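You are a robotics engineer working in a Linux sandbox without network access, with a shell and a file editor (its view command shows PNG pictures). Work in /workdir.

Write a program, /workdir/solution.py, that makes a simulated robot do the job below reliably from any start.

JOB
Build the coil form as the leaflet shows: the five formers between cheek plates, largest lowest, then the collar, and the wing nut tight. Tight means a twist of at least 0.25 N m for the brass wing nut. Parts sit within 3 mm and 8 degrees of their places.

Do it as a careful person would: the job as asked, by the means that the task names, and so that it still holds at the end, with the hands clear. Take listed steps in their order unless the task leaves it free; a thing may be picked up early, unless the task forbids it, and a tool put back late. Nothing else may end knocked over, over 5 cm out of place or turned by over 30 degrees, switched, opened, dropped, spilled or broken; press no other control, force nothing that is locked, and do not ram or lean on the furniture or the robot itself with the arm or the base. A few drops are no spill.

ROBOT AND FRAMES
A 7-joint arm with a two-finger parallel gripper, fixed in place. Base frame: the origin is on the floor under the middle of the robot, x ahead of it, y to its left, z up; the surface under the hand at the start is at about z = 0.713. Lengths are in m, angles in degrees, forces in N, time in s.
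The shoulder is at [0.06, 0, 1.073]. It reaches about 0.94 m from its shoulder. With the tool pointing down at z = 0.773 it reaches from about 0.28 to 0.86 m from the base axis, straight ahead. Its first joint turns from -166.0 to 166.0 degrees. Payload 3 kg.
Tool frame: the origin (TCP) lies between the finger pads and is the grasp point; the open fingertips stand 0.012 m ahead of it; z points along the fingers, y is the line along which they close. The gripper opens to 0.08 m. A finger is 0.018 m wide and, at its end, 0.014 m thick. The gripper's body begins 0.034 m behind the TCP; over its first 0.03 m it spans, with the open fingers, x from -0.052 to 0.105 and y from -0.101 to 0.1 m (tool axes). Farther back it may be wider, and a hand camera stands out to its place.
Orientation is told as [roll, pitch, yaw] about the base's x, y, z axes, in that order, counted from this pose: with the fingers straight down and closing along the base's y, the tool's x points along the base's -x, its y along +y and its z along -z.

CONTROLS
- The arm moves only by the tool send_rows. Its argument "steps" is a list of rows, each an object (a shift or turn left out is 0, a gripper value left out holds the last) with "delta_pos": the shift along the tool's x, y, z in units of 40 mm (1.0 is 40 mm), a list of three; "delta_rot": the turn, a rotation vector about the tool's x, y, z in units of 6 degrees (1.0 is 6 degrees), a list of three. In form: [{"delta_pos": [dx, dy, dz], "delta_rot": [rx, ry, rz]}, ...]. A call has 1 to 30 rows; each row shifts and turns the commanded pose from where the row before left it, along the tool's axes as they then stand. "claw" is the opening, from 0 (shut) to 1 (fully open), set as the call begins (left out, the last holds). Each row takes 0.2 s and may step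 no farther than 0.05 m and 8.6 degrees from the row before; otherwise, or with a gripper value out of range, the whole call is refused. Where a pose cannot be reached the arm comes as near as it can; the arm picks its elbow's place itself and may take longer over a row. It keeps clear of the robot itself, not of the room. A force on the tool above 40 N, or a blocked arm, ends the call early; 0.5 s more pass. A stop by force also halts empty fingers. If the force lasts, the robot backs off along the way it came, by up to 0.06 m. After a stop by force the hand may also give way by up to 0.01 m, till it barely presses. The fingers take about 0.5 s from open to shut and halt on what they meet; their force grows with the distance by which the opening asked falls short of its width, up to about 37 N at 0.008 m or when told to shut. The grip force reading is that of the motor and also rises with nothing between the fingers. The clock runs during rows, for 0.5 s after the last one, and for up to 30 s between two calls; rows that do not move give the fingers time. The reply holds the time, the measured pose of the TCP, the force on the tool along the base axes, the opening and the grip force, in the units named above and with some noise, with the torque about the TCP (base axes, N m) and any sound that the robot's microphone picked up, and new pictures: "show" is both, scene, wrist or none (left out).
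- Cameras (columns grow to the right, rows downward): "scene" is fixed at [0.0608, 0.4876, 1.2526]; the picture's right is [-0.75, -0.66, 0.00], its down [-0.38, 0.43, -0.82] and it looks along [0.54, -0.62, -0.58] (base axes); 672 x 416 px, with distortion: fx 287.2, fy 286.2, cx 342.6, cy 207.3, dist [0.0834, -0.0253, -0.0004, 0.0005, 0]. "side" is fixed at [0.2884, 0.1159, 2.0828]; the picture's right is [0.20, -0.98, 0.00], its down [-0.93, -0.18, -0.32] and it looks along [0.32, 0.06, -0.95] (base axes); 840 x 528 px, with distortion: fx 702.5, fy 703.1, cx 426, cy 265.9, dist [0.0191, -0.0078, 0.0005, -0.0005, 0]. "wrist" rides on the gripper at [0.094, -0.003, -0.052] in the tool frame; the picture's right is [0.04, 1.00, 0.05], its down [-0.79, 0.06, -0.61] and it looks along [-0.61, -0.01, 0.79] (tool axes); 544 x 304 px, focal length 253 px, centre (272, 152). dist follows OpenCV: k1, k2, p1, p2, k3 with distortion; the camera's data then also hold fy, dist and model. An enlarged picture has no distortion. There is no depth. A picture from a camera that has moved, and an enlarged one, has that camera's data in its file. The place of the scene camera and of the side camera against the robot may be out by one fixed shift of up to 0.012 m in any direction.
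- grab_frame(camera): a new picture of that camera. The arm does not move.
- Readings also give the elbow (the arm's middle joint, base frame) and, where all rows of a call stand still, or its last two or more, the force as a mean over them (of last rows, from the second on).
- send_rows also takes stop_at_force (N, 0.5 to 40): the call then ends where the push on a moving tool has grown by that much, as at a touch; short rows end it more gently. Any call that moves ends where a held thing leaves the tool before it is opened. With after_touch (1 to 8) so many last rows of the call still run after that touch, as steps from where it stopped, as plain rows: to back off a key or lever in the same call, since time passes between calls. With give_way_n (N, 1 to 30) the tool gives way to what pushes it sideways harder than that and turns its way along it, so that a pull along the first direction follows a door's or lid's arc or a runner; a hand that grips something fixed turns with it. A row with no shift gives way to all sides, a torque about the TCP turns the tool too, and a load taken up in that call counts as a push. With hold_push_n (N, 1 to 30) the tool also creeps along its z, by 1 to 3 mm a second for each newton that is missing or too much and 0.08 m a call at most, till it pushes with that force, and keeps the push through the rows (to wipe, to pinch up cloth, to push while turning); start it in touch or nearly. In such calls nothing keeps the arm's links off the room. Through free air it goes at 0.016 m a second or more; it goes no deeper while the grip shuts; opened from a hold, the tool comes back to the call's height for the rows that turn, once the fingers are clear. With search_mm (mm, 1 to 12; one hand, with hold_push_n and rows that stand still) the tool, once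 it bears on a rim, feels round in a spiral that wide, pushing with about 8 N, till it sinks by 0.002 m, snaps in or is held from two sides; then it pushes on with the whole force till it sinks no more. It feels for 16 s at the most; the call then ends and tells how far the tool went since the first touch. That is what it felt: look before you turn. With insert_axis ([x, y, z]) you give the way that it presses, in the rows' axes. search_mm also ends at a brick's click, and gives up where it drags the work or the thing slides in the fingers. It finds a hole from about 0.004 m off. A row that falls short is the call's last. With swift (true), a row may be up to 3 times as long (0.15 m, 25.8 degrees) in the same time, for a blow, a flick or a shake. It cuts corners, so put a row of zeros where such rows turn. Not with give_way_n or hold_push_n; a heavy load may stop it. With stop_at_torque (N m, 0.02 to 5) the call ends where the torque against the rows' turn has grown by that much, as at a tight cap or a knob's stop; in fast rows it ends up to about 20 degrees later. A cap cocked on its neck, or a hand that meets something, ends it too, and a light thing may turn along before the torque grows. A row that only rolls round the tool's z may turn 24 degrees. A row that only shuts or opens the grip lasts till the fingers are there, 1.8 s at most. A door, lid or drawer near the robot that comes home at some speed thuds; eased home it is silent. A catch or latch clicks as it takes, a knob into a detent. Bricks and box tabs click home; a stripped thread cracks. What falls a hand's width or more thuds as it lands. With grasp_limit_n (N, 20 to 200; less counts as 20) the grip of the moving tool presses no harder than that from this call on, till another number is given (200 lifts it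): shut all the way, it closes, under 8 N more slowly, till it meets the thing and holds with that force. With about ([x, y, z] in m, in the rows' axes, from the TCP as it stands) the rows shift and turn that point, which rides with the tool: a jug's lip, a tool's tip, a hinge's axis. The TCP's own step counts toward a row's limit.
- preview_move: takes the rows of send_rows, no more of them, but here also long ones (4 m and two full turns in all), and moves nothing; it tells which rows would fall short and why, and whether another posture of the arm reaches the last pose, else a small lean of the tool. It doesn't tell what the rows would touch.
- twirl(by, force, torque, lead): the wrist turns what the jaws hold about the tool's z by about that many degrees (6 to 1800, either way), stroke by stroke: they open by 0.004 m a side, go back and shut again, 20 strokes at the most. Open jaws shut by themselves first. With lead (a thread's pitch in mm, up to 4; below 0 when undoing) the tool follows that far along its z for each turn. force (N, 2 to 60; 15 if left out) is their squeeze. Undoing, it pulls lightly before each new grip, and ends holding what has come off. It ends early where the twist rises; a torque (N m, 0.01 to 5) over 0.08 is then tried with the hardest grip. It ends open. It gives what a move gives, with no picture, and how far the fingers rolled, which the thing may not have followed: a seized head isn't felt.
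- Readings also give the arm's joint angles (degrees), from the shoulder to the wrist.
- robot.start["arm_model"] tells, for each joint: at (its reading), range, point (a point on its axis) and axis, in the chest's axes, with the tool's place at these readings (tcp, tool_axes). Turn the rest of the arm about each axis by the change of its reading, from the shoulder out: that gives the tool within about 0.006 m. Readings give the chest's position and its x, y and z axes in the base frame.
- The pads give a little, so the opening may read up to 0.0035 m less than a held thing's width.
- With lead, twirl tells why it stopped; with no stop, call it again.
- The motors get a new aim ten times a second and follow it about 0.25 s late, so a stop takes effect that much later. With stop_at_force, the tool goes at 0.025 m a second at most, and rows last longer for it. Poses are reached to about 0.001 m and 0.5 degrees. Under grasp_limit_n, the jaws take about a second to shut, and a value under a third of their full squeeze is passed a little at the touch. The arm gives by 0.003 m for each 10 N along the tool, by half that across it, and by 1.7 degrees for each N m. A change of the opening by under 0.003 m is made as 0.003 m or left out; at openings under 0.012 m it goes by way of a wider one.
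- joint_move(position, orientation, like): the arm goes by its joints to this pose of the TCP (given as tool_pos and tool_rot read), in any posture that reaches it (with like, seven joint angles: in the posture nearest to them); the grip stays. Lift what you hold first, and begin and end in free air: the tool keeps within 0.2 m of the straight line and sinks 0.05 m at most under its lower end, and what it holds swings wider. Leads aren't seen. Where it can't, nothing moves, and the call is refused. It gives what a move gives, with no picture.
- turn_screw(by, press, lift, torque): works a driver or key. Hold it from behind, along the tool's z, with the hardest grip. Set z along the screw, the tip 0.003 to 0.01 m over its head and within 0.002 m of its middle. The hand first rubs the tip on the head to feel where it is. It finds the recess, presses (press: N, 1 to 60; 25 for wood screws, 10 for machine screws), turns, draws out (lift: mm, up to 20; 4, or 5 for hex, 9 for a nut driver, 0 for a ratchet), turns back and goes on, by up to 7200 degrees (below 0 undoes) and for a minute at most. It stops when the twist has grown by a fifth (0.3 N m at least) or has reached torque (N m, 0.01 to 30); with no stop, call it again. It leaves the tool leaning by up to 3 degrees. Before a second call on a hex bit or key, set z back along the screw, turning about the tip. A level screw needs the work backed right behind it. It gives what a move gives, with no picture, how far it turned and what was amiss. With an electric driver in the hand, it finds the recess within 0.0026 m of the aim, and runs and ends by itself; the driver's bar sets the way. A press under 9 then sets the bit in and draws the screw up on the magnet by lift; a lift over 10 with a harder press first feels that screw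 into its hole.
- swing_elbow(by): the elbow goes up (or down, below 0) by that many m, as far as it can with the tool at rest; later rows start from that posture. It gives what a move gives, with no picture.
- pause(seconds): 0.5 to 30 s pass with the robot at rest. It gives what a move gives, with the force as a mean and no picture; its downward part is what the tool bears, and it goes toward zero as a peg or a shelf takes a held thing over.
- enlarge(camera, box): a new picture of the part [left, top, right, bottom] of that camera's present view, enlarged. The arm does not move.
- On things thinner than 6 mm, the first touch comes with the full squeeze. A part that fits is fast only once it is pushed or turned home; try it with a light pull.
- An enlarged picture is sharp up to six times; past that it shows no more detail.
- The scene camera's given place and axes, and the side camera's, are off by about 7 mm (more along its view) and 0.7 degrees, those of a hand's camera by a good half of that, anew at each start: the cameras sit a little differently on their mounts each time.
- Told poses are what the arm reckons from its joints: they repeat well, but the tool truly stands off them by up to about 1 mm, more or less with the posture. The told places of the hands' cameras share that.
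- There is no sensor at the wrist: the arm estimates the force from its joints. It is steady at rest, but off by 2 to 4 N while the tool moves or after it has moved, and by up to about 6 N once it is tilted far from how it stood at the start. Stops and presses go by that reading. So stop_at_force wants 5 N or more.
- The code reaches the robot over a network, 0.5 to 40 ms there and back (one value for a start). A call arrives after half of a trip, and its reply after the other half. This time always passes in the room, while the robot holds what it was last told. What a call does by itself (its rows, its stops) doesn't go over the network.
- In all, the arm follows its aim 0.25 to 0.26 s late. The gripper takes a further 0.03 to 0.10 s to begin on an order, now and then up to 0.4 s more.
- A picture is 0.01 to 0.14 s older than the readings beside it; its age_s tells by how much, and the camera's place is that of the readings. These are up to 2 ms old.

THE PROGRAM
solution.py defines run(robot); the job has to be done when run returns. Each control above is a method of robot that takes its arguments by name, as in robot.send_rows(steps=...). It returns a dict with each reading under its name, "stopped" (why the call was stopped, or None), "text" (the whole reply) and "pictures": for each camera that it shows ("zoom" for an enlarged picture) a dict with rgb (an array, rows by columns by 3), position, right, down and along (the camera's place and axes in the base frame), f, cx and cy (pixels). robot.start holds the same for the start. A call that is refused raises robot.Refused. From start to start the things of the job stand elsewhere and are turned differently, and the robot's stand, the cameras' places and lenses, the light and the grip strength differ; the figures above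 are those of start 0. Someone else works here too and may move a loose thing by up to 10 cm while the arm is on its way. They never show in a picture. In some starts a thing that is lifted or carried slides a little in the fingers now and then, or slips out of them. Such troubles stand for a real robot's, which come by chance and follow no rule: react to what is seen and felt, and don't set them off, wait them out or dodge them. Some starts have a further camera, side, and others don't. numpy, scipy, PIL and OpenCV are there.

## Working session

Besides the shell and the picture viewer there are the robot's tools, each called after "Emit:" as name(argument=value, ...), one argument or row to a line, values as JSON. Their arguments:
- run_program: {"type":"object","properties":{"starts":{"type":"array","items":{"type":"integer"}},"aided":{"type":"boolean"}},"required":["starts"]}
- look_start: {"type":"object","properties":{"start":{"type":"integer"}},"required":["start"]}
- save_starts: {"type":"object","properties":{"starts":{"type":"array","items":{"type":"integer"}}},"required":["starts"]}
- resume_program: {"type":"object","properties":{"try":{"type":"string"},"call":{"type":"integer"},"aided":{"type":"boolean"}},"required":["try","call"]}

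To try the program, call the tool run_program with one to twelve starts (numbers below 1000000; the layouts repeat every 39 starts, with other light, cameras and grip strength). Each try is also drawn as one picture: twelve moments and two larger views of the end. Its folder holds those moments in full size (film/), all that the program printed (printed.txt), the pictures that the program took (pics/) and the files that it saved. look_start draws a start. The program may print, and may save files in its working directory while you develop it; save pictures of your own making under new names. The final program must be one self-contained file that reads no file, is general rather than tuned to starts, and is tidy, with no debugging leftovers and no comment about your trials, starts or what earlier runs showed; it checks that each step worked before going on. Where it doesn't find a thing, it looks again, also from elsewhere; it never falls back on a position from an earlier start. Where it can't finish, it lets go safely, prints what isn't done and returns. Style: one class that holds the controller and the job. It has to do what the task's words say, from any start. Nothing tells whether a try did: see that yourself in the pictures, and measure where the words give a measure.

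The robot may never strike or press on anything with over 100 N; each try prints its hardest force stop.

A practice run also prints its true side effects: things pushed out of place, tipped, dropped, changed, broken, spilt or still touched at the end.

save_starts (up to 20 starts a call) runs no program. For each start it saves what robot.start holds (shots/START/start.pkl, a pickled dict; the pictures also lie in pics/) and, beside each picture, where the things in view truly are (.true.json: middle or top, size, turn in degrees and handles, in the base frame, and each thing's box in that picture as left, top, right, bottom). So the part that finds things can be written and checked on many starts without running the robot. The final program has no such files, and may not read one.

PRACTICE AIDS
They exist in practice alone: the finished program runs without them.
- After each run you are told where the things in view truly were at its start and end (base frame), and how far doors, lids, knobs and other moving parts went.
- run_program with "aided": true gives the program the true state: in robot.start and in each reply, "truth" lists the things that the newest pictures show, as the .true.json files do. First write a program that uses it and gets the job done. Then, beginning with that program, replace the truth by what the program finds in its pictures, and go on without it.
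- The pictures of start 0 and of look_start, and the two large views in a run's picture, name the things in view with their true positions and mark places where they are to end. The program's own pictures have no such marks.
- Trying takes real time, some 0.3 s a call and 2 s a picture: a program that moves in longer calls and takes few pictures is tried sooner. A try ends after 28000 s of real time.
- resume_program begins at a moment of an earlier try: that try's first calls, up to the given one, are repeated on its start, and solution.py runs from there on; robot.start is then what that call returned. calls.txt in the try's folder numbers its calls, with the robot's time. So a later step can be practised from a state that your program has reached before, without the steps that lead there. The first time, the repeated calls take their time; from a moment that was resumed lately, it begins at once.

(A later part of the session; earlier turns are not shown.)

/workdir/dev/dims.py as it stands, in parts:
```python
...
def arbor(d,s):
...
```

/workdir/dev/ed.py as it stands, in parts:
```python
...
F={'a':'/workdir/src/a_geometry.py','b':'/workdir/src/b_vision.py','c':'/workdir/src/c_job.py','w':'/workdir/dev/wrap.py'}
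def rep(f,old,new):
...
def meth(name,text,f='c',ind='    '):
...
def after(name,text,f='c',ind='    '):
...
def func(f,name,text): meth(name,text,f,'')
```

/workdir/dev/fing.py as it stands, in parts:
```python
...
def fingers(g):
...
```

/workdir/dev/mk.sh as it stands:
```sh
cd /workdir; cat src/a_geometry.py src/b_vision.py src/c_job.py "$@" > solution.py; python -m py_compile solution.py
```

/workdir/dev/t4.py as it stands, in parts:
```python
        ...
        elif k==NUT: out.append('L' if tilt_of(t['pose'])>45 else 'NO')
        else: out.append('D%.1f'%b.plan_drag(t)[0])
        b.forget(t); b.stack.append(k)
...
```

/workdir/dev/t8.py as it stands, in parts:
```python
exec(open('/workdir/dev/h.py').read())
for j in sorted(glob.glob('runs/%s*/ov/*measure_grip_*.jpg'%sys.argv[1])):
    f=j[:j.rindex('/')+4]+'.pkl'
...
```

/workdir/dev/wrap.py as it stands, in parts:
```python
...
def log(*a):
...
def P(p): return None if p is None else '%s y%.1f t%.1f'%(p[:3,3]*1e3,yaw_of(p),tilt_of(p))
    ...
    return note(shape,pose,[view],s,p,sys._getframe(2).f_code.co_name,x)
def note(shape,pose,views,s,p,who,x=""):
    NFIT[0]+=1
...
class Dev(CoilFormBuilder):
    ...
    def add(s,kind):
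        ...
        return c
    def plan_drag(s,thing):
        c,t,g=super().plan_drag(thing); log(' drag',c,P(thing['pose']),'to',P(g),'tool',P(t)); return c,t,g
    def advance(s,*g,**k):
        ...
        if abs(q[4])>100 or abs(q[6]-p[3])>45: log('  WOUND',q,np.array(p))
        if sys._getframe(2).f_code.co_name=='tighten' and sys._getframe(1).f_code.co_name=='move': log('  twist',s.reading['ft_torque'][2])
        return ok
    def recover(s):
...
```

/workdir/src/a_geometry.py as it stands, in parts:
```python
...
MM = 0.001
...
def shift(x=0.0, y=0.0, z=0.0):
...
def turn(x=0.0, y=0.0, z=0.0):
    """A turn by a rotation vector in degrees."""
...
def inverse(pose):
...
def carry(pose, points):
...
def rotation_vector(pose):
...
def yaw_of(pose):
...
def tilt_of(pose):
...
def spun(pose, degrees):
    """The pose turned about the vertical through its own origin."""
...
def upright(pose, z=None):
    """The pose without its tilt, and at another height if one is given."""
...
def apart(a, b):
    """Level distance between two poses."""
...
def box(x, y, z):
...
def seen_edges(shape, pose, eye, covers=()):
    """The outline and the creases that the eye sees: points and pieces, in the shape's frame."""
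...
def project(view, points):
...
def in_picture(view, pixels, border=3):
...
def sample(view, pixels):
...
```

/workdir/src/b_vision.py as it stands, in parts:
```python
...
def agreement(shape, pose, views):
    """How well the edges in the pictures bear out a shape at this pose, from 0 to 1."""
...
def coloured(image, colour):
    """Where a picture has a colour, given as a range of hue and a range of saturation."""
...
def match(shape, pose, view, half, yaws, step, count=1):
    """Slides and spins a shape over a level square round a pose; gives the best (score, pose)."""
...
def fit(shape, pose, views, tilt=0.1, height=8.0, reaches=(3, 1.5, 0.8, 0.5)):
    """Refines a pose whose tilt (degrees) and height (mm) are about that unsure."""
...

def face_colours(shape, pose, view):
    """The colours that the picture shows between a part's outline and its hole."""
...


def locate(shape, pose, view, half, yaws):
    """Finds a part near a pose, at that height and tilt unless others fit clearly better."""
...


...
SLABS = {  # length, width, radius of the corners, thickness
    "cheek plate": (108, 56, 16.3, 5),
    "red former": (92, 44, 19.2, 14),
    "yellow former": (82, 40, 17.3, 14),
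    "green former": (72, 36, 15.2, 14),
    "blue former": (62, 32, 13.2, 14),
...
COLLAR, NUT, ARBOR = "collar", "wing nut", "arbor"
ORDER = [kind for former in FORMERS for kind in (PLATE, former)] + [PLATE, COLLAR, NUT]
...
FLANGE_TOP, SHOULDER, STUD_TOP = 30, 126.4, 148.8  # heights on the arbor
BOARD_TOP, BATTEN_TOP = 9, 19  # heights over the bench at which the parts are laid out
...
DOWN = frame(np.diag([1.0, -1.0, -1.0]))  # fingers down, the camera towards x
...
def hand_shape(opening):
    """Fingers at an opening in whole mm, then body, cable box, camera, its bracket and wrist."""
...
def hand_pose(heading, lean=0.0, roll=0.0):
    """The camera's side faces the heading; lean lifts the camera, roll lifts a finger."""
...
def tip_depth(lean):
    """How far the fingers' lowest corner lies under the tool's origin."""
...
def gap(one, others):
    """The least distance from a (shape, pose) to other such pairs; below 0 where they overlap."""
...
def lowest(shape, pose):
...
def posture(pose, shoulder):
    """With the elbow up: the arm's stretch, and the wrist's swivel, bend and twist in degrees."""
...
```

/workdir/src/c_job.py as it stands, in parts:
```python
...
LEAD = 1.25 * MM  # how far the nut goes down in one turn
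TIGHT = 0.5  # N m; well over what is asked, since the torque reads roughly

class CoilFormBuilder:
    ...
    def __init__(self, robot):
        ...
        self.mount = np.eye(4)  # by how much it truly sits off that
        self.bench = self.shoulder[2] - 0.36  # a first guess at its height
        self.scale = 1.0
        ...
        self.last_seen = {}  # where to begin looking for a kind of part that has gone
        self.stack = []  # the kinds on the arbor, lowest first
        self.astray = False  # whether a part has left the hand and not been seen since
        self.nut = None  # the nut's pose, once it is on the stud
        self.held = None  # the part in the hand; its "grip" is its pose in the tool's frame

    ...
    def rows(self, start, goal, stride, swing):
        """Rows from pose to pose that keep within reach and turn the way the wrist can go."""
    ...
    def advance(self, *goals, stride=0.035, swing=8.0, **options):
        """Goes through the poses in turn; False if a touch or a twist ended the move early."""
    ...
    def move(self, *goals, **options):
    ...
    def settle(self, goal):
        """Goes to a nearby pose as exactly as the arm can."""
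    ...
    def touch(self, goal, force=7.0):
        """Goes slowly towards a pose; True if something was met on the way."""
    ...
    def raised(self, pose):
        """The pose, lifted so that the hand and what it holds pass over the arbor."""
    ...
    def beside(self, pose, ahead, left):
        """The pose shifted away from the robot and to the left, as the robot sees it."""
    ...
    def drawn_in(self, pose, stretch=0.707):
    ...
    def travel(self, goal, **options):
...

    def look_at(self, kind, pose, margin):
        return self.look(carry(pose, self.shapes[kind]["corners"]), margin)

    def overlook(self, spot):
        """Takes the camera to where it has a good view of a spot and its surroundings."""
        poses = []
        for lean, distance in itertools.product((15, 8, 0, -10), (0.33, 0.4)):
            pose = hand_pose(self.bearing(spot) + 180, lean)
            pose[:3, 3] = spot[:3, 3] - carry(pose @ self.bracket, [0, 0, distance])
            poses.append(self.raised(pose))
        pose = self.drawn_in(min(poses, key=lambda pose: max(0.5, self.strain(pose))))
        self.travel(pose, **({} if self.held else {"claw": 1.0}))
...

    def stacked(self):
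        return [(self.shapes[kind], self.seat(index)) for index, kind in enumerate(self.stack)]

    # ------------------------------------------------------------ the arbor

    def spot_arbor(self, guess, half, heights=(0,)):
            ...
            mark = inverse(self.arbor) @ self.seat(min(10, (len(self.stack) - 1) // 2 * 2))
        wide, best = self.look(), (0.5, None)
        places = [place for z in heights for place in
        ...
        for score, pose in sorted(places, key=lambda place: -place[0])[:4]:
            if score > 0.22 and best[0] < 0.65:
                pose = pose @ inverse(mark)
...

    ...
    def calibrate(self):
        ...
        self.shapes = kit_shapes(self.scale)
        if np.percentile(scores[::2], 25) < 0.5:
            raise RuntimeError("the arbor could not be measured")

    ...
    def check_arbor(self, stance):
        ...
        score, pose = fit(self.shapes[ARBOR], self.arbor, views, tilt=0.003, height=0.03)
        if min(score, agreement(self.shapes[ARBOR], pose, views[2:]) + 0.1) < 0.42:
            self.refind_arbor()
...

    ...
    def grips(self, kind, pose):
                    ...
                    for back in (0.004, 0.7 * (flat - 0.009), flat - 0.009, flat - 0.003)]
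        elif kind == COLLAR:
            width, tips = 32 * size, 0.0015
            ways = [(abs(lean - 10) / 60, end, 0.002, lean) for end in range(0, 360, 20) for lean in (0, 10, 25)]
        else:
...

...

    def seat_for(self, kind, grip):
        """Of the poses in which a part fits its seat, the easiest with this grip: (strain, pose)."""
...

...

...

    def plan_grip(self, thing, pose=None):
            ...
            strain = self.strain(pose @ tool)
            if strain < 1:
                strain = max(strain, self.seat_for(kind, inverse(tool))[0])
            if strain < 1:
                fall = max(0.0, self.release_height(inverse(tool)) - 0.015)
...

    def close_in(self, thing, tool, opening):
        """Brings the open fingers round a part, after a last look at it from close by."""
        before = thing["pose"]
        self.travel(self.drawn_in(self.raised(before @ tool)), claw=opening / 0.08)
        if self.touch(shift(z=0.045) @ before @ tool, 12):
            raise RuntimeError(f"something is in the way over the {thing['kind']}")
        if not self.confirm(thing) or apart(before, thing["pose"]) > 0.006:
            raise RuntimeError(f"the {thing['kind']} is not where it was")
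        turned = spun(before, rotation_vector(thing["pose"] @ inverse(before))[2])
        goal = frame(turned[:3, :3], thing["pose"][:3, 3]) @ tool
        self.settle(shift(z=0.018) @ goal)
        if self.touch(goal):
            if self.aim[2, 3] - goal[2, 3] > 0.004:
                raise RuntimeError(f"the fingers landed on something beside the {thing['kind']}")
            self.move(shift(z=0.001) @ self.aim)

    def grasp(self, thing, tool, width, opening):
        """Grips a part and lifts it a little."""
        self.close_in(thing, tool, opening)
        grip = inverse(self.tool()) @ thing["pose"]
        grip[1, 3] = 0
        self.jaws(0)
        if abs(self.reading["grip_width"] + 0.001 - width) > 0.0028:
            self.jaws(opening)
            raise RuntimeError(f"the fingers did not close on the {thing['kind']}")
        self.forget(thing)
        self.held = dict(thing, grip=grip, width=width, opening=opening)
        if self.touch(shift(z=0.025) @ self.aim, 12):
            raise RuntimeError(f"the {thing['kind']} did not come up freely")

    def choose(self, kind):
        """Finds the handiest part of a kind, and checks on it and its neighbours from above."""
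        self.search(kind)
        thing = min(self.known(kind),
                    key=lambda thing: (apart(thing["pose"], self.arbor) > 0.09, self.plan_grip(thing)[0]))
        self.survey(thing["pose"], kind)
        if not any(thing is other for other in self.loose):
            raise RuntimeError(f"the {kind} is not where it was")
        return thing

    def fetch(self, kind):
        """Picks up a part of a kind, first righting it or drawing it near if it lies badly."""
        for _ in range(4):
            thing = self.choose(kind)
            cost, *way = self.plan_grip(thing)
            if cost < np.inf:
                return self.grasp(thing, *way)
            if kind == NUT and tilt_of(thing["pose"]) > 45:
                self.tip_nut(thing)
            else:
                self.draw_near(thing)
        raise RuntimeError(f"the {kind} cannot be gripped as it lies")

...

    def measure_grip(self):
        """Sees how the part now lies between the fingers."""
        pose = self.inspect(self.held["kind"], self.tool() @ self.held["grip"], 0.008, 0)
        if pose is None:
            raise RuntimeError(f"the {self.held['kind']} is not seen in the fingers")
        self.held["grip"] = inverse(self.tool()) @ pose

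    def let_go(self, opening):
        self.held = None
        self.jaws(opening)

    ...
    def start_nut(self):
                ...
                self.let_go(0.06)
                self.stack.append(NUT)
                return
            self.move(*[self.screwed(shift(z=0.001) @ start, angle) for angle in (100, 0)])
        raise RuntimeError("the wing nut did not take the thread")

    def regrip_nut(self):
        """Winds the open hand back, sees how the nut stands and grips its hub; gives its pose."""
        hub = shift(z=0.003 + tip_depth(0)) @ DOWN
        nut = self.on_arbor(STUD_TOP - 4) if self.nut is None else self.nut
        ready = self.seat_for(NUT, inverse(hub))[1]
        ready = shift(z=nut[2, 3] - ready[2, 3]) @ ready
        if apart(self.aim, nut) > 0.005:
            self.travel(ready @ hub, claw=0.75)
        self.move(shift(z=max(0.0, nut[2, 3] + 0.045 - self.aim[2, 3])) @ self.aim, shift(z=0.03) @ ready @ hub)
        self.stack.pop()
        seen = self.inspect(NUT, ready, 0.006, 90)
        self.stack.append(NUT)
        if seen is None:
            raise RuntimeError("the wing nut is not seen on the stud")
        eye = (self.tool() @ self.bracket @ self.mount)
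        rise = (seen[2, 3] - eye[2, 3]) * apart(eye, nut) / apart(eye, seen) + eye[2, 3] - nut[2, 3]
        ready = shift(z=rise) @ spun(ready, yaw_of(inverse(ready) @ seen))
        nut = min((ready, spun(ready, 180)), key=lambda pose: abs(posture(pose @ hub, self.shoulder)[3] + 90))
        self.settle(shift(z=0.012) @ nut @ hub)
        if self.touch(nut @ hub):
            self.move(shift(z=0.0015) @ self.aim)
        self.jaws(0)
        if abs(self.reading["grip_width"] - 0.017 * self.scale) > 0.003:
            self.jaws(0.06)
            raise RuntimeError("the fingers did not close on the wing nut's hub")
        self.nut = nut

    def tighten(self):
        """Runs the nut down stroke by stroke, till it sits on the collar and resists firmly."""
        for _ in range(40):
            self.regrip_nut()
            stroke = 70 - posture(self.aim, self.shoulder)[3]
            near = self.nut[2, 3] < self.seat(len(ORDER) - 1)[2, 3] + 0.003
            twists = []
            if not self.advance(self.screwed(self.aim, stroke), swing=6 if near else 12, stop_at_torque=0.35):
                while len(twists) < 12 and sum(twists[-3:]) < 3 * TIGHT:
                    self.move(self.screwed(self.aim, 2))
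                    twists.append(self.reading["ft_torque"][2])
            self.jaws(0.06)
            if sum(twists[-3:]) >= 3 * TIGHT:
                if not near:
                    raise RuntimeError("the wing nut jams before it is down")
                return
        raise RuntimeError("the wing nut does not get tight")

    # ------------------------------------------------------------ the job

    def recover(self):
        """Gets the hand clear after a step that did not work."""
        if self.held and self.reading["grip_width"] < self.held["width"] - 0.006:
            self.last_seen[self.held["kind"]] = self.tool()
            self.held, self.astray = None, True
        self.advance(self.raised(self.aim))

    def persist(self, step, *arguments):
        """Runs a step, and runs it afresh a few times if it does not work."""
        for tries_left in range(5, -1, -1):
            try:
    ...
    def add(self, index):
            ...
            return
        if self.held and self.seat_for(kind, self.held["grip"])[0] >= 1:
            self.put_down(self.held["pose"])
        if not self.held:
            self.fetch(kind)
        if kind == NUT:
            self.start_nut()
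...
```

```bash
cd /workdir && cp -r src /tmp/src_015 && cd dev && python - <<'E'
from ed import *
func('b','locate','''
def locate(shape, pose, views, half, yaws):
    """Finds a part near a pose, at that height and tilt unless others fit clearly better."""
    likeness, matched = match(shape, pose, views[0], half, yaws, 0.0007)[0]
    if likeness < 0.15:
        return 0.0, pose
    pose = max((fit(shape, start, views[:1], tilt=0.03, height=0.03) for start in (matched, pose)),
               key=lambda found: found[0])[1]
    score = agreement(shape, pose, views)
    for tilt in (0.03, 15):
        freer = fit(shape, pose, views, tilt, reaches=(5, 3, 1.5, 0.8, 0.5))
        steeper = tilt_of(freer[1] @ inverse(pose)) * (tilt_of(freer[1]) > tilt_of(pose))
        if freer[0] > score + 0.04 + 0.008 * steeper:
            score, pose = freer
    if score > 0.5 and colour_share(shape, pose, views[0]) < 0.3:
        return 0.0, pose
    return score, pose
''')
func('b','face_colours','''
def colour_share(shape, pose, view):
    """How much of a part's face, between its outline and its hole, shows the part's colour."""
    points = seen_edges(shape, pose, view["camera"][:3, 3], view["covers"])[0]
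    points = points[np.linalg.norm(points[:, :2], axis=1) > 0.19 * shape["width"]]
    pixels = project(view, carry(pose, points * [0.75, 0.75, 1]))
    pixels = pixels[None, in_picture(view, pixels)]
    return coloured(sample(view, pixels), shape["colour"]).mean() if pixels.size else 0.0
''')
rep('c','wide, best = self.look(), (0.5, None)','wide, best = self.look(), (0.56, None)')
rep('c','best[0] < 0.65','best[0] < 0.72')
rep('c','np.percentile(scores[::2], 25) < 0.5:','np.percentile(scores[::2], 25) < 0.55:')
rep('c','views[2:]) + 0.1) < 0.42','views[2:]) + 0.15) < 0.47')
meth('look_at','''
    def look_at(self, kind, pose, margin):
        view = self.look(carry(pose, self.shapes[kind]["corners"]), margin)
        view["covers"] += [(self.shapes[ARBOR], self.arbor)] + self.stacked()
        return view

    def plumb(self, seen, expected):
        """A pose just seen, moved along the line of sight till it is over or under the one expected."""
        eye = self.tool() @ self.bracket @ self.mount
        return shift(*(seen - eye)[:3, 3] * (apart(eye, expected) / apart(eye, seen) - 1)) @ seen
''')
meth('stacked','''
    def stacked(self):
        """The shapes and poses of what lies on the arbor under the nut."""
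        return [(self.shapes[kind], self.seat(index)) for index, kind in enumerate(self.stack) if kind != NUT]
''')
meth('inspect','''
    def inspect(self, kind, pose, half=0.012, spin=12, earlier=()):
        """Takes a close look at a part expected near a pose; gives its exact pose or None."""
        self.closeup = self.look_at(kind, pose, half)
        yaws = [0] if kind == COLLAR else range(-spin, spin + 1, 3)
        score, pose = locate(self.shapes[kind], pose, [self.closeup, *earlier], half, yaws)
        clear = score > (0.54 if kind == NUT else 0.64)
        return pose if clear and lowest(self.shapes[kind], pose) > self.arbor[2, 3] - 0.008 else None
''')
rep('c','''        self.bench = self''','''        self.closeup = None  # the latest close picture of a part
        self.bench = self''')
rep('c','''        self.stack = []  #''','''        self.barred = []  # poses of the tool at which a grip has just gone wrong
        self.stack = []  #''')
meth('confirm','''
    def confirm(self, thing, earlier=()):
        """Measures a known part anew, and forgets it if it is not there."""
        pose = self.inspect(thing["kind"], thing["pose"], earlier=earlier)
        if pose is None:
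            self.forget(thing)
        else:
            thing["pose"] = pose
        return pose is not None
''')
meth('search','''
    def search(self, kind, count):
        """Looks for parts of a kind, first where they are likeliest, till so many are known."""
        side = 1 if kind == PLATE else -1
        likeliest = self.last_seen.get(kind, self.beside(self.arbor, -0.07, 0.255 * side))
        spots = [self.beside(self.arbor, ahead, aside * side)
                 for ahead in (-0.16, 0.08) for aside in (0.36, 0.12, -0.12, -0.36)]
        for spot in [likeliest] + sorted(spots, key=lambda spot: apart(spot, likeliest)):
            if len(self.known(kind)) < count:
                self.survey(upright(spot, self.arbor[2, 3]), kind)
''')
rep('c','''            if strain < 1:
                fall = max(0.0, self.release_height(inverse(tool)) - 0.015)
                ways.append((cost + strain + fall * 30, tool, width))''','''            if strain < 1 and self.doubt(pose @ tool) < 1.5:
                fall = max(0.0, self.release_height(inverse(tool)) - 0.015)
                ways.append((cost + strain + fall * 30 + self.doubt(pose @ tool), tool, width))''')
after('seat_for','''
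    def doubt(self, tool):
        """About how many of the fingers come down where a finger was when a grip went wrong."""
        tips = box((0,), (-0.03, 0.03), (0.012,))
        return sum(np.exp(-((carry(tool, tips)[:, None] - carry(other, tips)) ** 2).sum(2) / 0.012 ** 2).sum()
                   for other in self.barred)
''')
meth('close_in','''
    def close_in(self, thing, tool, opening):
        """Brings the fingers just over a part, with a last look at it; gives the tool's pose at it."""
        before = thing["pose"]
        self.travel(self.drawn_in(self.raised(before @ tool)), claw=opening / 0.08)
        if self.touch(shift(z=0.045) @ before @ tool, 12):
            self.barred.append(before @ tool)
            raise RuntimeError(f"something is in the way over the {thing['kind']}")
        if (not self.confirm(thing, [self.closeup]) or apart(before, thing["pose"]) > 0.005
                or np.linalg.norm(rotation_vector(thing["pose"] @ inverse(before))) > 5):
            raise RuntimeError(f"the {thing['kind']} is not where it was")
        self.barred.append(thing["pose"] @ tool)
        self.settle(shift(z=0.018) @ thing["pose"] @ tool)
        return thing["pose"] @ tool
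''')
meth('grasp','''
    def grasp(self, thing, tool, width, opening):
        """Grips a part and lifts it a little."""
        kind, goal = thing["kind"], self.close_in(thing, tool, opening)
        if self.touch(goal):
            tips = lowest(hand_shape(0), inverse(thing["pose"]) @ self.aim)
            bite = self.shapes[kind]["corners"][:, 2].max() - tips
            if self.aim[2, 3] - goal[2, 3] > 0.004 and (kind == NUT or bite < 0.003):
                raise RuntimeError(f"the fingers landed on something beside the {kind}")
            self.move(shift(z=0.0005) @ self.aim)
        grip = inverse(self.tool()) @ thing["pose"]
        grip[1, 3] = 0
        self.jaws(0)
        if abs(self.reading["grip_width"] + 0.001 - width) > 0.0028:
            self.jaws(opening)
            raise RuntimeError(f"the fingers did not close on the {kind}")
        self.forget(thing)
        self.held, self.barred = dict(thing, grip=grip, width=width, opening=opening, tries=0), []
        if self.touch(shift(z=0.025) @ self.aim, 12):
            raise RuntimeError(f"the {kind} did not come up freely")
''')
meth('choose','''
    def choose(self, kind):
        """Finds the handiest part of a kind, and checks on it and its neighbours from above."""
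        def awkwardness(thing):
            lifted = self.shapes[kind], shift(z=0.005) @ thing["pose"]
            covered = gap(lifted, self.obstacles(thing["pose"], thing)) < -0.001
            return apart(thing["pose"], self.arbor) > 0.09, covered, self.plan_grip(thing)[0]

        for _ in range(3):
            self.search(kind, 1)
            if not self.known(kind):
                break
            thing = min(self.known(kind), key=awkwardness)
            self.survey(thing["pose"], kind)
            if any(thing is other for other in self.loose) and self.confirm(thing):
                return thing
        raise RuntimeError(f"the {kind} was not found")
''')
meth('fetch','''
    def fetch(self, kind):
        """Picks up a part of a kind, first righting it or sliding it if it lies badly."""
        for _ in range(4):
            thing = self.choose(kind)
            cost, *way = self.plan_grip(thing)
            if cost < np.inf:
                return self.grasp(thing, *way)
            if not (kind == NUT and self.tip_nut(thing)):
                self.slide(thing)
        raise RuntimeError(f"the {kind} cannot be gripped as it lies")
''')
meth('plan_drag','''
    def plan_slide(self, thing):
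        """How to slide a part to where it can be gripped: (cost, tool in its frame, opening, new pose)."""
        kind, pose = thing["kind"], thing["pose"]
        shape, obstacles = self.shapes[kind], self.obstacles(pose, thing)
        top = shift(*carry(pose, shape["corners"].mean(0))) @ shift(z=shape["corners"][:, 2].max() / 2)
        hands = []
        for heading, lean in itertools.product(range(0, 360, 15), (0, 20, 30, 40)):
            tool = inverse(pose) @ top @ hand_pose(heading, lean) @ shift(0.009 * (lean > 0), 0, -0.012)
            room = (shape["corners"].max(0)[:2] / (abs(tool[:2, 1]) + 1e-6)).min() if kind in SLABS else 0
            opening = np.clip(2 * room - 0.024, 0.012, 0.07)
            if self.strain(pose @ tool) < 1 and gap((hand_shape(round(opening / MM)), pose @ tool), obstacles) > 0:
                hands.append((tool, opening))
        spins, pulls = ((0, 15, 30), (0, 7, 20)) if kind == PLATE else ((0, 20, 40), (12, 25, 40))
        slides = []
        for spin, pull, way in itertools.product({*spins, *np.negative(spins)}, pulls, (180, 110, -110, 0)):
            goal = spun(self.beside(pose, *carry(turn(z=way), [pull * MM, 0, 0])[:2]), spin)
            crowding = max(0.0, 0.003 - gap((shape, goal), obstacles))
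            slides.append((abs(spin) / 60 + pull / pulls[-1] * 0.7 + crowding * 400, goal))
        best = np.inf, None, None, None
        for cost, goal in sorted(slides, key=lambda slide: slide[0]):
            if cost < best[0]:
                cost += self.plan_grip(thing, goal)[0] if tilt_of(pose) < 45 else self.plan_tip(thing, goal)[0]
            if cost < best[0]:
                efforts = [(self.strain(pose @ tool, goal @ tool), tool, opening) for tool, opening in hands]
                for strain, tool, opening in efforts:
                    total = cost + strain + (0.07 - opening) * 10
                    if (strain < 1 and total < best[0]
                            and gap((hand_shape(round(opening / MM)), goal @ tool), obstacles) > 0):
                        best = total, tool, opening, goal
        return best
''')
meth('draw_near','''
    def slide(self, thing):
        """Slides and turns a part that the fingers cannot get round, with their tips on its top."""
        cost, tool, opening, goal = self.plan_slide(thing)
        if cost == np.inf:
            raise RuntimeError(f"the {thing['kind']} is out of reach")
        start = self.close_in(thing, tool, opening)
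        if not self.touch(shift(z=-0.012) @ start):
            raise RuntimeError(f"the top of the {thing['kind']} is not where it was seen")
        self.forget(thing)
        press = shift(z=self.aim[2, 3] - start[2, 3] - 0.002)
        self.advance(press @ start, press @ goal @ tool, stride=0.004, swing=3, stop_at_force=25)
''')
meth('tip_nut','''
    def plan_tip(self, nut, pose):
        """How to tip a lying nut towards its foot: (cost, tool in its frame, its pose on a clear spot)."""
        shape, tilt, best = self.shapes[NUT], tilt_of(pose), (np.inf, None, None)
        wings = shift(*carry(pose, [0, 0, 0.015 * self.scale]))
        wings = wings @ turn(z=np.degrees(np.arctan2(pose[1, 2], pose[0, 2])))
        clear = np.median([self.last_seen[kind][:2, 3] for kind in FORMERS], 0)
        # Let go at a tilt of 30 degrees it falls on its foot; at 85 it lies ready for another go.
        for side, lean, left in itertools.product((1, -1), (-12, 5, 25, 50), (30, 85)):
            tool = upright(wings, lowest(shape, pose) + 0.0012 + tip_depth(lean)) @ hand_pose(90 - 90 * side, lean)
            if (tilt > 45 and -13 < lean + side * (tilt - left) < 52 and self.doubt(tool) < 1
                    and gap((hand_shape(55), tool), self.obstacles(pose, nut)) > 0.001):
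                for heading in range(0, 360, 30):
                    tipped = shift(*clear) @ turn(z=heading) @ turn(y=left - tilt) @ inverse(wings) @ pose
                    tipped = shift(z=self.on_arbor(BOARD_TOP)[2, 3] - lowest(shape, tipped)) @ tipped
                    strains = self.strain(tool), self.strain(tipped @ inverse(pose) @ tool)
                    if max(strains) < 1 and sum(strains) + left / 40 < best[0]:
                        best = sum(strains) + left / 40, inverse(pose) @ tool, tipped
        return best

    def tip_nut(self, nut):
        """Takes a lying nut by the tips of its wings and stands it up; False if there is no way to."""
        cost, tool, tipped = self.plan_tip(nut, nut["pose"])
        if cost < np.inf:
            self.grasp(nut, tool, 0.045 * self.scale, 0.045 * self.scale + 0.012)
            self.put_down(tipped)
        return cost < np.inf
''')
meth('measure_grip','''
    def measure_grip(self):
        """Sees how the part now lies between the fingers."""
        kind, expected = self.held["kind"], self.tool() @ self.held["grip"]
        pose = self.inspect(kind, expected, 0.008, 0)
        if pose is None:
            raise RuntimeError(f"the {kind} is not seen in the fingers")
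        # One picture tells the distance of a small part poorly, and what slides, slides downward.
        self.held["grip"] = inverse(self.tool()) @ (pose if kind in SLABS else self.plumb(pose, expected))
''')
meth('regrip_nut','''
    def regrip_nut(self):
        """Winds the open hand back, sees how the nut stands and grips its hub."""
        hub = shift(z=0.003 + tip_depth(0)) @ DOWN
        ready = upright(self.seat_for(NUT, inverse(hub))[1], self.nut_height)
        if apart(self.aim, ready) > 0.005:
            self.travel(ready @ hub, claw=0.75)
        over = shift(z=0.03) @ ready @ hub
        self.move(shift(z=over[2, 3] - self.aim[2, 3]) @ self.aim, over)
        seen = self.inspect(NUT, ready, 0.006, 90)
        if seen is None:
            raise RuntimeError("the wing nut is not seen on the stud")
        self.nut_height = self.plumb(seen, ready)[2, 3]
        nut = shift(*ready[:2, 3], self.nut_height) @ turn(z=yaw_of(seen))
        nut = min((nut, spun(nut, 180)), key=lambda pose: abs(posture(pose @ hub, self.shoulder)[3] + 90))
        self.settle(shift(z=0.012) @ nut @ hub)
        if self.touch(nut @ hub):
            self.move(shift(z=0.0015) @ self.aim)
        self.jaws(0)
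        if abs(self.reading["grip_width"] - 0.017 * self.scale) > 0.003:
            raise RuntimeError("the fingers did not close on the wing nut's hub")

    def release_nut(self):
        """Opens the fingers and gives the twist they bore, as the fall in the torque that is read."""
        self.jaws(0)
        twist = self.reading["ft_torque"][2]
        self.jaws(0.06)
        return twist - self.reading["ft_torque"][2]
''')
meth('tighten','''
    def tighten(self):
        """Runs the nut down stroke by stroke, till it sits on the collar and resists firmly."""
        for _ in range(40):
            self.regrip_nut()
            stroke = 70 - posture(self.aim, self.shoulder)[3]
            down = self.nut_height < self.seat(ORDER.index(NUT))[2, 3] + 0.003
            self.advance(self.screwed(self.aim, stroke), swing=6 if down else 12, stop_at_torque=0.4)
            twist = self.release_nut()
            for _ in range(4):
                if 0.12 < twist < TIGHT:
                    self.jaws(0)
                    self.move(self.screwed(self.aim, 8))
                    twist = self.release_nut()
            if twist >= TIGHT:
                if not down:
                    raise RuntimeError("the wing nut jams before it is down")
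                return
        raise RuntimeError("the wing nut does not get tight")
''')
rep('c','''                self.stack.append(NUT)
                return''','''                self.stack.append(NUT)
                self.nut_height = self.on_arbor(STUD_TOP - 2)[2, 3]
                return''')
rep('c',"self.nut = None  # the nut's pose, once it is on the stud","self.nut_height = None  # of the nut's underside, once it is on the stud")
rep('c','TIGHT = 0.5  # N m; well over what is asked, since the torque reads roughly','TIGHT = 0.45  # N m; well over what is asked, since the torque reads roughly')
meth('recover','''
    def recover(self):
        """Gets the hand clear after a step that did not work."""
        if self.held and self.reading["grip_width"] < self.held["width"] - 0.006:
            self.last_seen[self.held["kind"]] = self.tool()
            self.held, self.astray = None, True
        if NUT in self.stack:
            self.jaws(0.06)
        self.advance(self.raised(self.aim))
''')
rep('c','range(5, -1, -1)','range(11, -1, -1)')
rep('c','''        if self.held and self.seat_for(kind, self.held["grip"])[0] >= 1:
            self.put_down(self.held["pose"])
        if not self.held:
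            self.fetch(kind)
''','''        if self.held and (self.held["tries"] > 2 or self.seat_for(kind, self.held["grip"])[0] >= 1):
            self.put_down(self.held["pose"])
        if not self.held:
            self.fetch(kind)
        self.held["tries"] += 1
''')
# wrapper
s=open(F['w']).read()
i=s.index('def locate('); j=s.index('def note(')
s=s[:i]+'''def locate(shape,pose,views,*a):
    s,p=_locate(shape,pose,views,*a); x=''
    if agreement(shape,p,views)>.5: x='share %.2f'%colour_share(shape,p,views[0])
    return note(shape,pose,views,s,p,sys._getframe(2).f_code.co_name,x)
'''+s[j:]
s=s.replace('''    def plan_drag(s,thing):
        c,t,g=super().plan_drag(thing); log(' drag',c,P(thing['pose']),'to',P(g),'tool',P(t)); return c,t,g''','''    def plan_slide(s,thing):
        t0=time.process_time(); c,t,o,g=super().plan_slide(thing); log(' drag',c,P(thing['pose']),'to',P(g),'tool',P(t),o,'%.1fs'%(time.process_time()-t0)); return c,t,o,g
    def release_nut(s):
        t=super().release_nut(); log('  twist','%.2f'%t,'h %.1f'%((s.nut_height-s.seat(12)[2,3])*1e3)); return t''')
s=s.replace('''        if sys._getframe(2).f_code.co_name=='tighten' and sys._getframe(1).f_code.co_name=='move': log('  twist',s.reading['ft_torque'][2])\n''','')
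open(F['w'],'w').write(s)
E
cd /workdir; cat dev/t4.py
```

```text
exec(open('/workdir/dev/h.py').read())
def world(s):
    st,T=load(s)
    class R: start=st
    b=CoilFormBuilder(R); e=[e for e in T if 'arbor' in e['name']][0]; b.scale=round(e['size'][1]/.15,3); b.shapes=kit_shapes(b.scale)
    b.arbor=shift(*e['centre'][:2],e['foot_top_z'][0])@turn(z=e['yaw']+90)
    for e in T:
        k=[k for k in set(ORDER) if k.split()[0] in e['name'].split()[:2] and 'board' not in e['name']]
        if k:
            p=shift(*e['centre'][:2],e['foot_top_z'][0])@turn(z=e['yaw']+(0 if k[0]==NUT else 90))
            if k[0]==NUT and e['tilt']>45: p=p@shift(0,.011,.009)@turn(x=90)
            b.loose.append({'kind':k[0],'pose':p})
    return b
if __name__=='__main__':
  for s in range(39):
    b=world(s); out=[]
    for k in ORDER:
        if not b.known(k): out.append('?'); b.stack.append(k); continue
        c,t=min([(b.plan_grip(t),t) for t in b.known(k)],key=lambda x:x[0][0])
        if c[0]<np.inf: out.append('%.1f'%c[0]+('f%.0f'%(b.release_height(inverse(c[1]))*1e3) if b.release_height(inverse(c[1]))>.035 else '')+('o%.0f'%((c[3]-c[2])*1e3) if c[3]-c[2]<.005 else ''))
        elif k==NUT: out.append('L' if tilt_of(t['pose'])>45 else 'NO')
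        else: out.append('D%.1f'%b.plan_drag(t)[0])
        b.forget(t); b.stack.append(k)
    print(s,' '.join(out))
```

```bash
cd /workdir/dev && python - <<'E'
from ed import *
meth('release_nut','''
    def try_twist(self):
        """Turns the nut on a little and lets go; gives its twist, as the fall in the torque read."""
        self.jaws(0)
        self.move(self.screwed(self.aim, 6))
        twist = self.reading["ft_torque"][2]
        self.jaws(0.06)
        return twist - self.reading["ft_torque"][2]
''')
meth('tighten','''
    def tighten(self):
        """Runs the nut down stroke by stroke, till it sits on the collar and resists firmly."""
        for _ in range(40):
            self.regrip_nut()
            stroke = 65 - posture(self.aim, self.shoulder)[3]
            down = self.nut_height < self.seat(ORDER.index(NUT))[2, 3] + 0.003
            self.advance(self.screwed(self.aim, stroke), swing=6 if down else 12, stop_at_torque=0.4)
            for _ in range(5):
                twist = self.try_twist()
                if twist >= TIGHT and down:
                    return
                if twist >= TIGHT:
                    raise RuntimeError("the wing nut jams before it is down")
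                if twist < 0.12:
                    break
        raise RuntimeError("the wing nut does not get tight")
''')
rep('w','def release_nut(s):\n        t=super().release_nut()','def try_twist(s):\n        t=super().try_twist()')
rep('c','''        clear = score >''','''        if kind == COLLAR:
            pose = pose @ turn(z=-yaw_of(pose))
        clear = score >''')
rep('c','''        slides = []
        for spin, pull, way in itertools.product({*spins, *np.negative(spins)}, pulls, (180, 110, -110, 0)):
''','''        ways, slides = np.roll([180, 100, 0, -100], len(self.barred)), []  # each time another comes first
        for spin, pull, way in itertools.product({*spins, *np.negative(spins)}, pulls, ways):
''')
rep('c','''abs(spin) / 60 + pull / pulls[-1] * 0.7 + crowding * 400, goal''','''abs(spin) / 60 + pull / pulls[-1] * 0.7 + crowding * 400 + (way != ways[0]), goal''')
E
cd /workdir; sed -i 's/else: out.append(.D%.1f.%b.plan_drag(t)\[0\])/else: t0=time.process_time(); d=b.plan_slide(t); out.append("D%.1f(%.0fs"%(d[0],time.process_time()-t0)+(" o%.0f %.0fmm %.0fdeg)"%(d[2]*1e3,apart(d[3],t["pose"])*1e3,yaw_of(d[3]@inverse(t["pose"]))) if d[0]<np.inf else ")"))/; s/out.append(.L. if/out.append("L%.1f"%b.plan_tip(t,t["pose"])[0] if/' dev/t4.py; time python dev/t4.py
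```

```text
0 0.0 2.2o3 0.0 0.2 0.1 0.2 0.2 0.0 0.2 0.0 0.5 0.0 0.3
1 0.1 0.3 0.1 0.4 0.1 0.5 0.2 0.0 0.0 0.0 0.0 0.0 0.0
2 0.0 0.2 0.0 0.9 0.0 0.2 0.1 0.0 0.0 0.0 0.2 0.3 0.8
3 0.0 0.2 0.0 0.2 0.2 1.1 0.0 0.0 0.0 0.0 0.0 0.3 0.8
4 0.2 0.4 0.2 0.8 0.4 0.4 0.0 0.0 0.3 D1.4(4s o36 12mm -20deg) 0.2 0.0 L1.4
5 0.0 0.2 0.0 0.2 0.1 0.1 0.0 0.0 0.0 0.0 0.2 0.3 L1.6
6 0.0 0.2 0.0 0.9 0.0 0.1 0.0 0.0 0.3 0.0 0.4 0.0 0.3
7 0.1 0.2 0.0 0.2 0.0 0.2 0.0 0.0 0.0 0.0 0.4 0.0 0.4
8 0.2 1.1 0.0 0.2 0.0 0.2 0.0 0.0 0.0 0.0 0.2 0.0 0.1
9 0.0 0.2 0.0 0.2 0.0 0.2 0.0 0.0 0.0 0.0 D1.1(0s o70 20mm 15deg) 0.0 L1.4
10 0.3 0.2 0.0 0.2 0.0 0.4 0.2 0.0 0.4 0.0 0.6 0.0 0.4
11 0.2 0.2 0.1 0.5 0.0 0.5 0.7 0.0 1.5o5 0.4 0.2 0.0 0.0
12 0.0 1.1 0.0 0.3 0.0 0.8 0.1 0.2 0.2 0.8 0.2 0.0 L0.8
13 0.5 0.9 0.2 0.7 0.2 0.2 0.1 0.2 0.2 0.0 1.0 0.0 L0.8
14 0.2 1.1 0.0 D2.3(0s o63 40mm -20deg) 0.0 0.3 0.0 0.8 0.0 0.0 0.0 0.0 0.0
15 0.0 2.4o4 0.0 0.5 0.2 0.4 0.1 0.0 0.1 0.0 0.5 0.0 L1.1
16 0.7 1.1 0.2 1.0 0.2 D1.9(0s o53 12mm -20deg) 0.2 0.2 0.2 0.2 0.2 0.0 0.0
17 0.2 0.2 0.0 0.2 0.0 0.6 0.0 0.0 0.2 0.0 0.8 0.0 0.0
18 0.1 0.2 0.0 0.2 0.0 0.2 0.0 0.0 0.1 D1.3(4s o31 12mm -40deg) 0.0 0.0 0.5
19 0.0 0.2 0.0 0.2 0.0 0.2 0.1 0.0 0.2 0.0 0.2 0.0 L0.8
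20 0.0 0.2 0.0 1.8f44 0.0 0.4 0.0 0.0 0.2 0.0 0.2 0.0 0.5
21 0.0 0.2 0.0 0.2 0.0 0.1 0.0 0.0 0.0 0.0 0.0 0.3 0.8
22 0.3 1.2 0.0 0.2 0.0 0.3 0.0 0.0 0.0 0.0 D1.2(0s o70 20mm 15deg) 0.0 0.4
23 0.2 0.7 0.1 0.2 0.2 0.6 0.6 0.0 0.2 0.0 0.7 0.0 0.0
24 0.1 0.2 0.1 0.6 0.2 0.2 0.0 0.0 0.2 0.1 0.0 0.0 0.7
25 0.2 0.6 0.0 1.3 0.0 0.2 0.2 0.3 0.0 0.0 0.2 0.0 L0.8
26 0.3 0.2 0.0 D2.2(0s o66 40mm -40deg) 0.3 0.2 0.0 0.0 0.1 0.0 0.0 0.0 0.0
27 0.0 0.2 0.0 0.2 0.0 0.2 0.2 0.0 0.2 0.9 0.2 0.3 0.8
28 0.5 1.0 1.0 0.4 2.0f43o4 0.6 0.4 0.0 3.1o3 0.0 0.2 0.0 0.1
29 0.1 0.8 0.0 0.3 0.0 0.2 0.0 0.0 0.2 1.1 0.1 0.0 0.1
30 0.5 1.2 0.2 0.8 0.2 0.3 0.1 0.0 0.0 0.0 0.9 0.0 0.2
31 0.0 0.2 0.0 0.2 0.0 0.4 0.0 0.0 0.0 0.0 0.0 0.0 L1.4
32 0.3 0.2 0.0 0.3 0.0 0.7 0.0 0.0 0.1 0.0 0.0 0.0 L1.4
33 0.3 0.2 0.0 0.2 0.0 0.2 0.0 0.0 D0.6(0s o70 0mm 15deg) 0.0 D1.8(0s o57 0mm 30deg) 0.3 0.8
34 0.7 1.0 0.2 1.2 0.2 0.9 0.2 0.2 0.2 0.2 0.3 0.0 L1.0
35 0.0 0.4 0.0 0.3 0.0 0.4 0.1 0.0 0.0 0.0 1.6 0.0 0.0
36 0.0 0.4 0.0 0.2 0.0 0.2 0.0 0.0 0.0 0.0 0.2 0.0 0.2
37 0.0 0.2 0.0 0.2 0.0 0.1 0.0 0.0 0.0 0.0 0.0 0.1 0.8
38 0.8 D1.7(1s o70 12mm -20deg) 0.2 1.2 0.6 0.9 0.3 0.2 0.2 0.2 0.4 0.0 0.0
real	1m9.583s
user	1m9.395s
sys	0m0.116s
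```

```bash
cd /workdir/dev && python - <<'E'
from ed import *
rep('c','''        spins, pulls = ((0, 15, 30), (0, 7, 20)) if kind == PLATE else ((0, 20, 40), (12, 25, 40))
''','''        # A plate had best stay on its battens.
        spins, pulls, far = ((0, 15, 30), (0, 7, 20), 12) if kind == PLATE else ((0, 20, 40), (12, 25, 40), 60)
''')
rep('c','pull / pulls[-1] * 0.7','pull / far')
E
cat > /workdir/dev/xdrop.py <<'E'

class Dev(Dev):
    dropped=None
    def check_arbor(s,stance):
        if s.dropped is None: s.dropped=set(); s.rng=np.random.default_rng(int(abs(s.arbor[0,3])*1e7))
        if s.held and len(s.stack) not in s.dropped:
            s.dropped.add(len(s.stack))
            if s.rng.random()<(0.5 if s.held['kind']==PLATE else 1):
                st=sorted([s.drawn_in(s.raised(s.arbor@stance@shift(y=y))) for y in (.08,-.08)],key=lambda p:apart(p,s.aim))
                g=[s.aim,s.raised(s.aim),s.raised(st[0]),s.raised(st[1])]; rows=[r for a,b in zip(g,g[1:]) for r in s.rows(a,b,.035,8)]
                k=s.rng.integers(0,len(rows)-1)
                for i in range(0,k,30): s.reading=s.robot.send_rows(steps=rows[i:min(k,i+30)])
                s.reading=s.robot.send_rows(steps=rows[k:k+2],claw=1.0); s.aim=s.tool(); s.jaws(0)
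                log('DROP',s.held['kind'],k,len(rows),P(s.aim)); raise RuntimeError('DROPPED '+s.held['kind'])
        super().check_arbor(stance)
E
cd /workdir; sh dev/mk.sh dev/wrap.py
```

```text
(no output)
```

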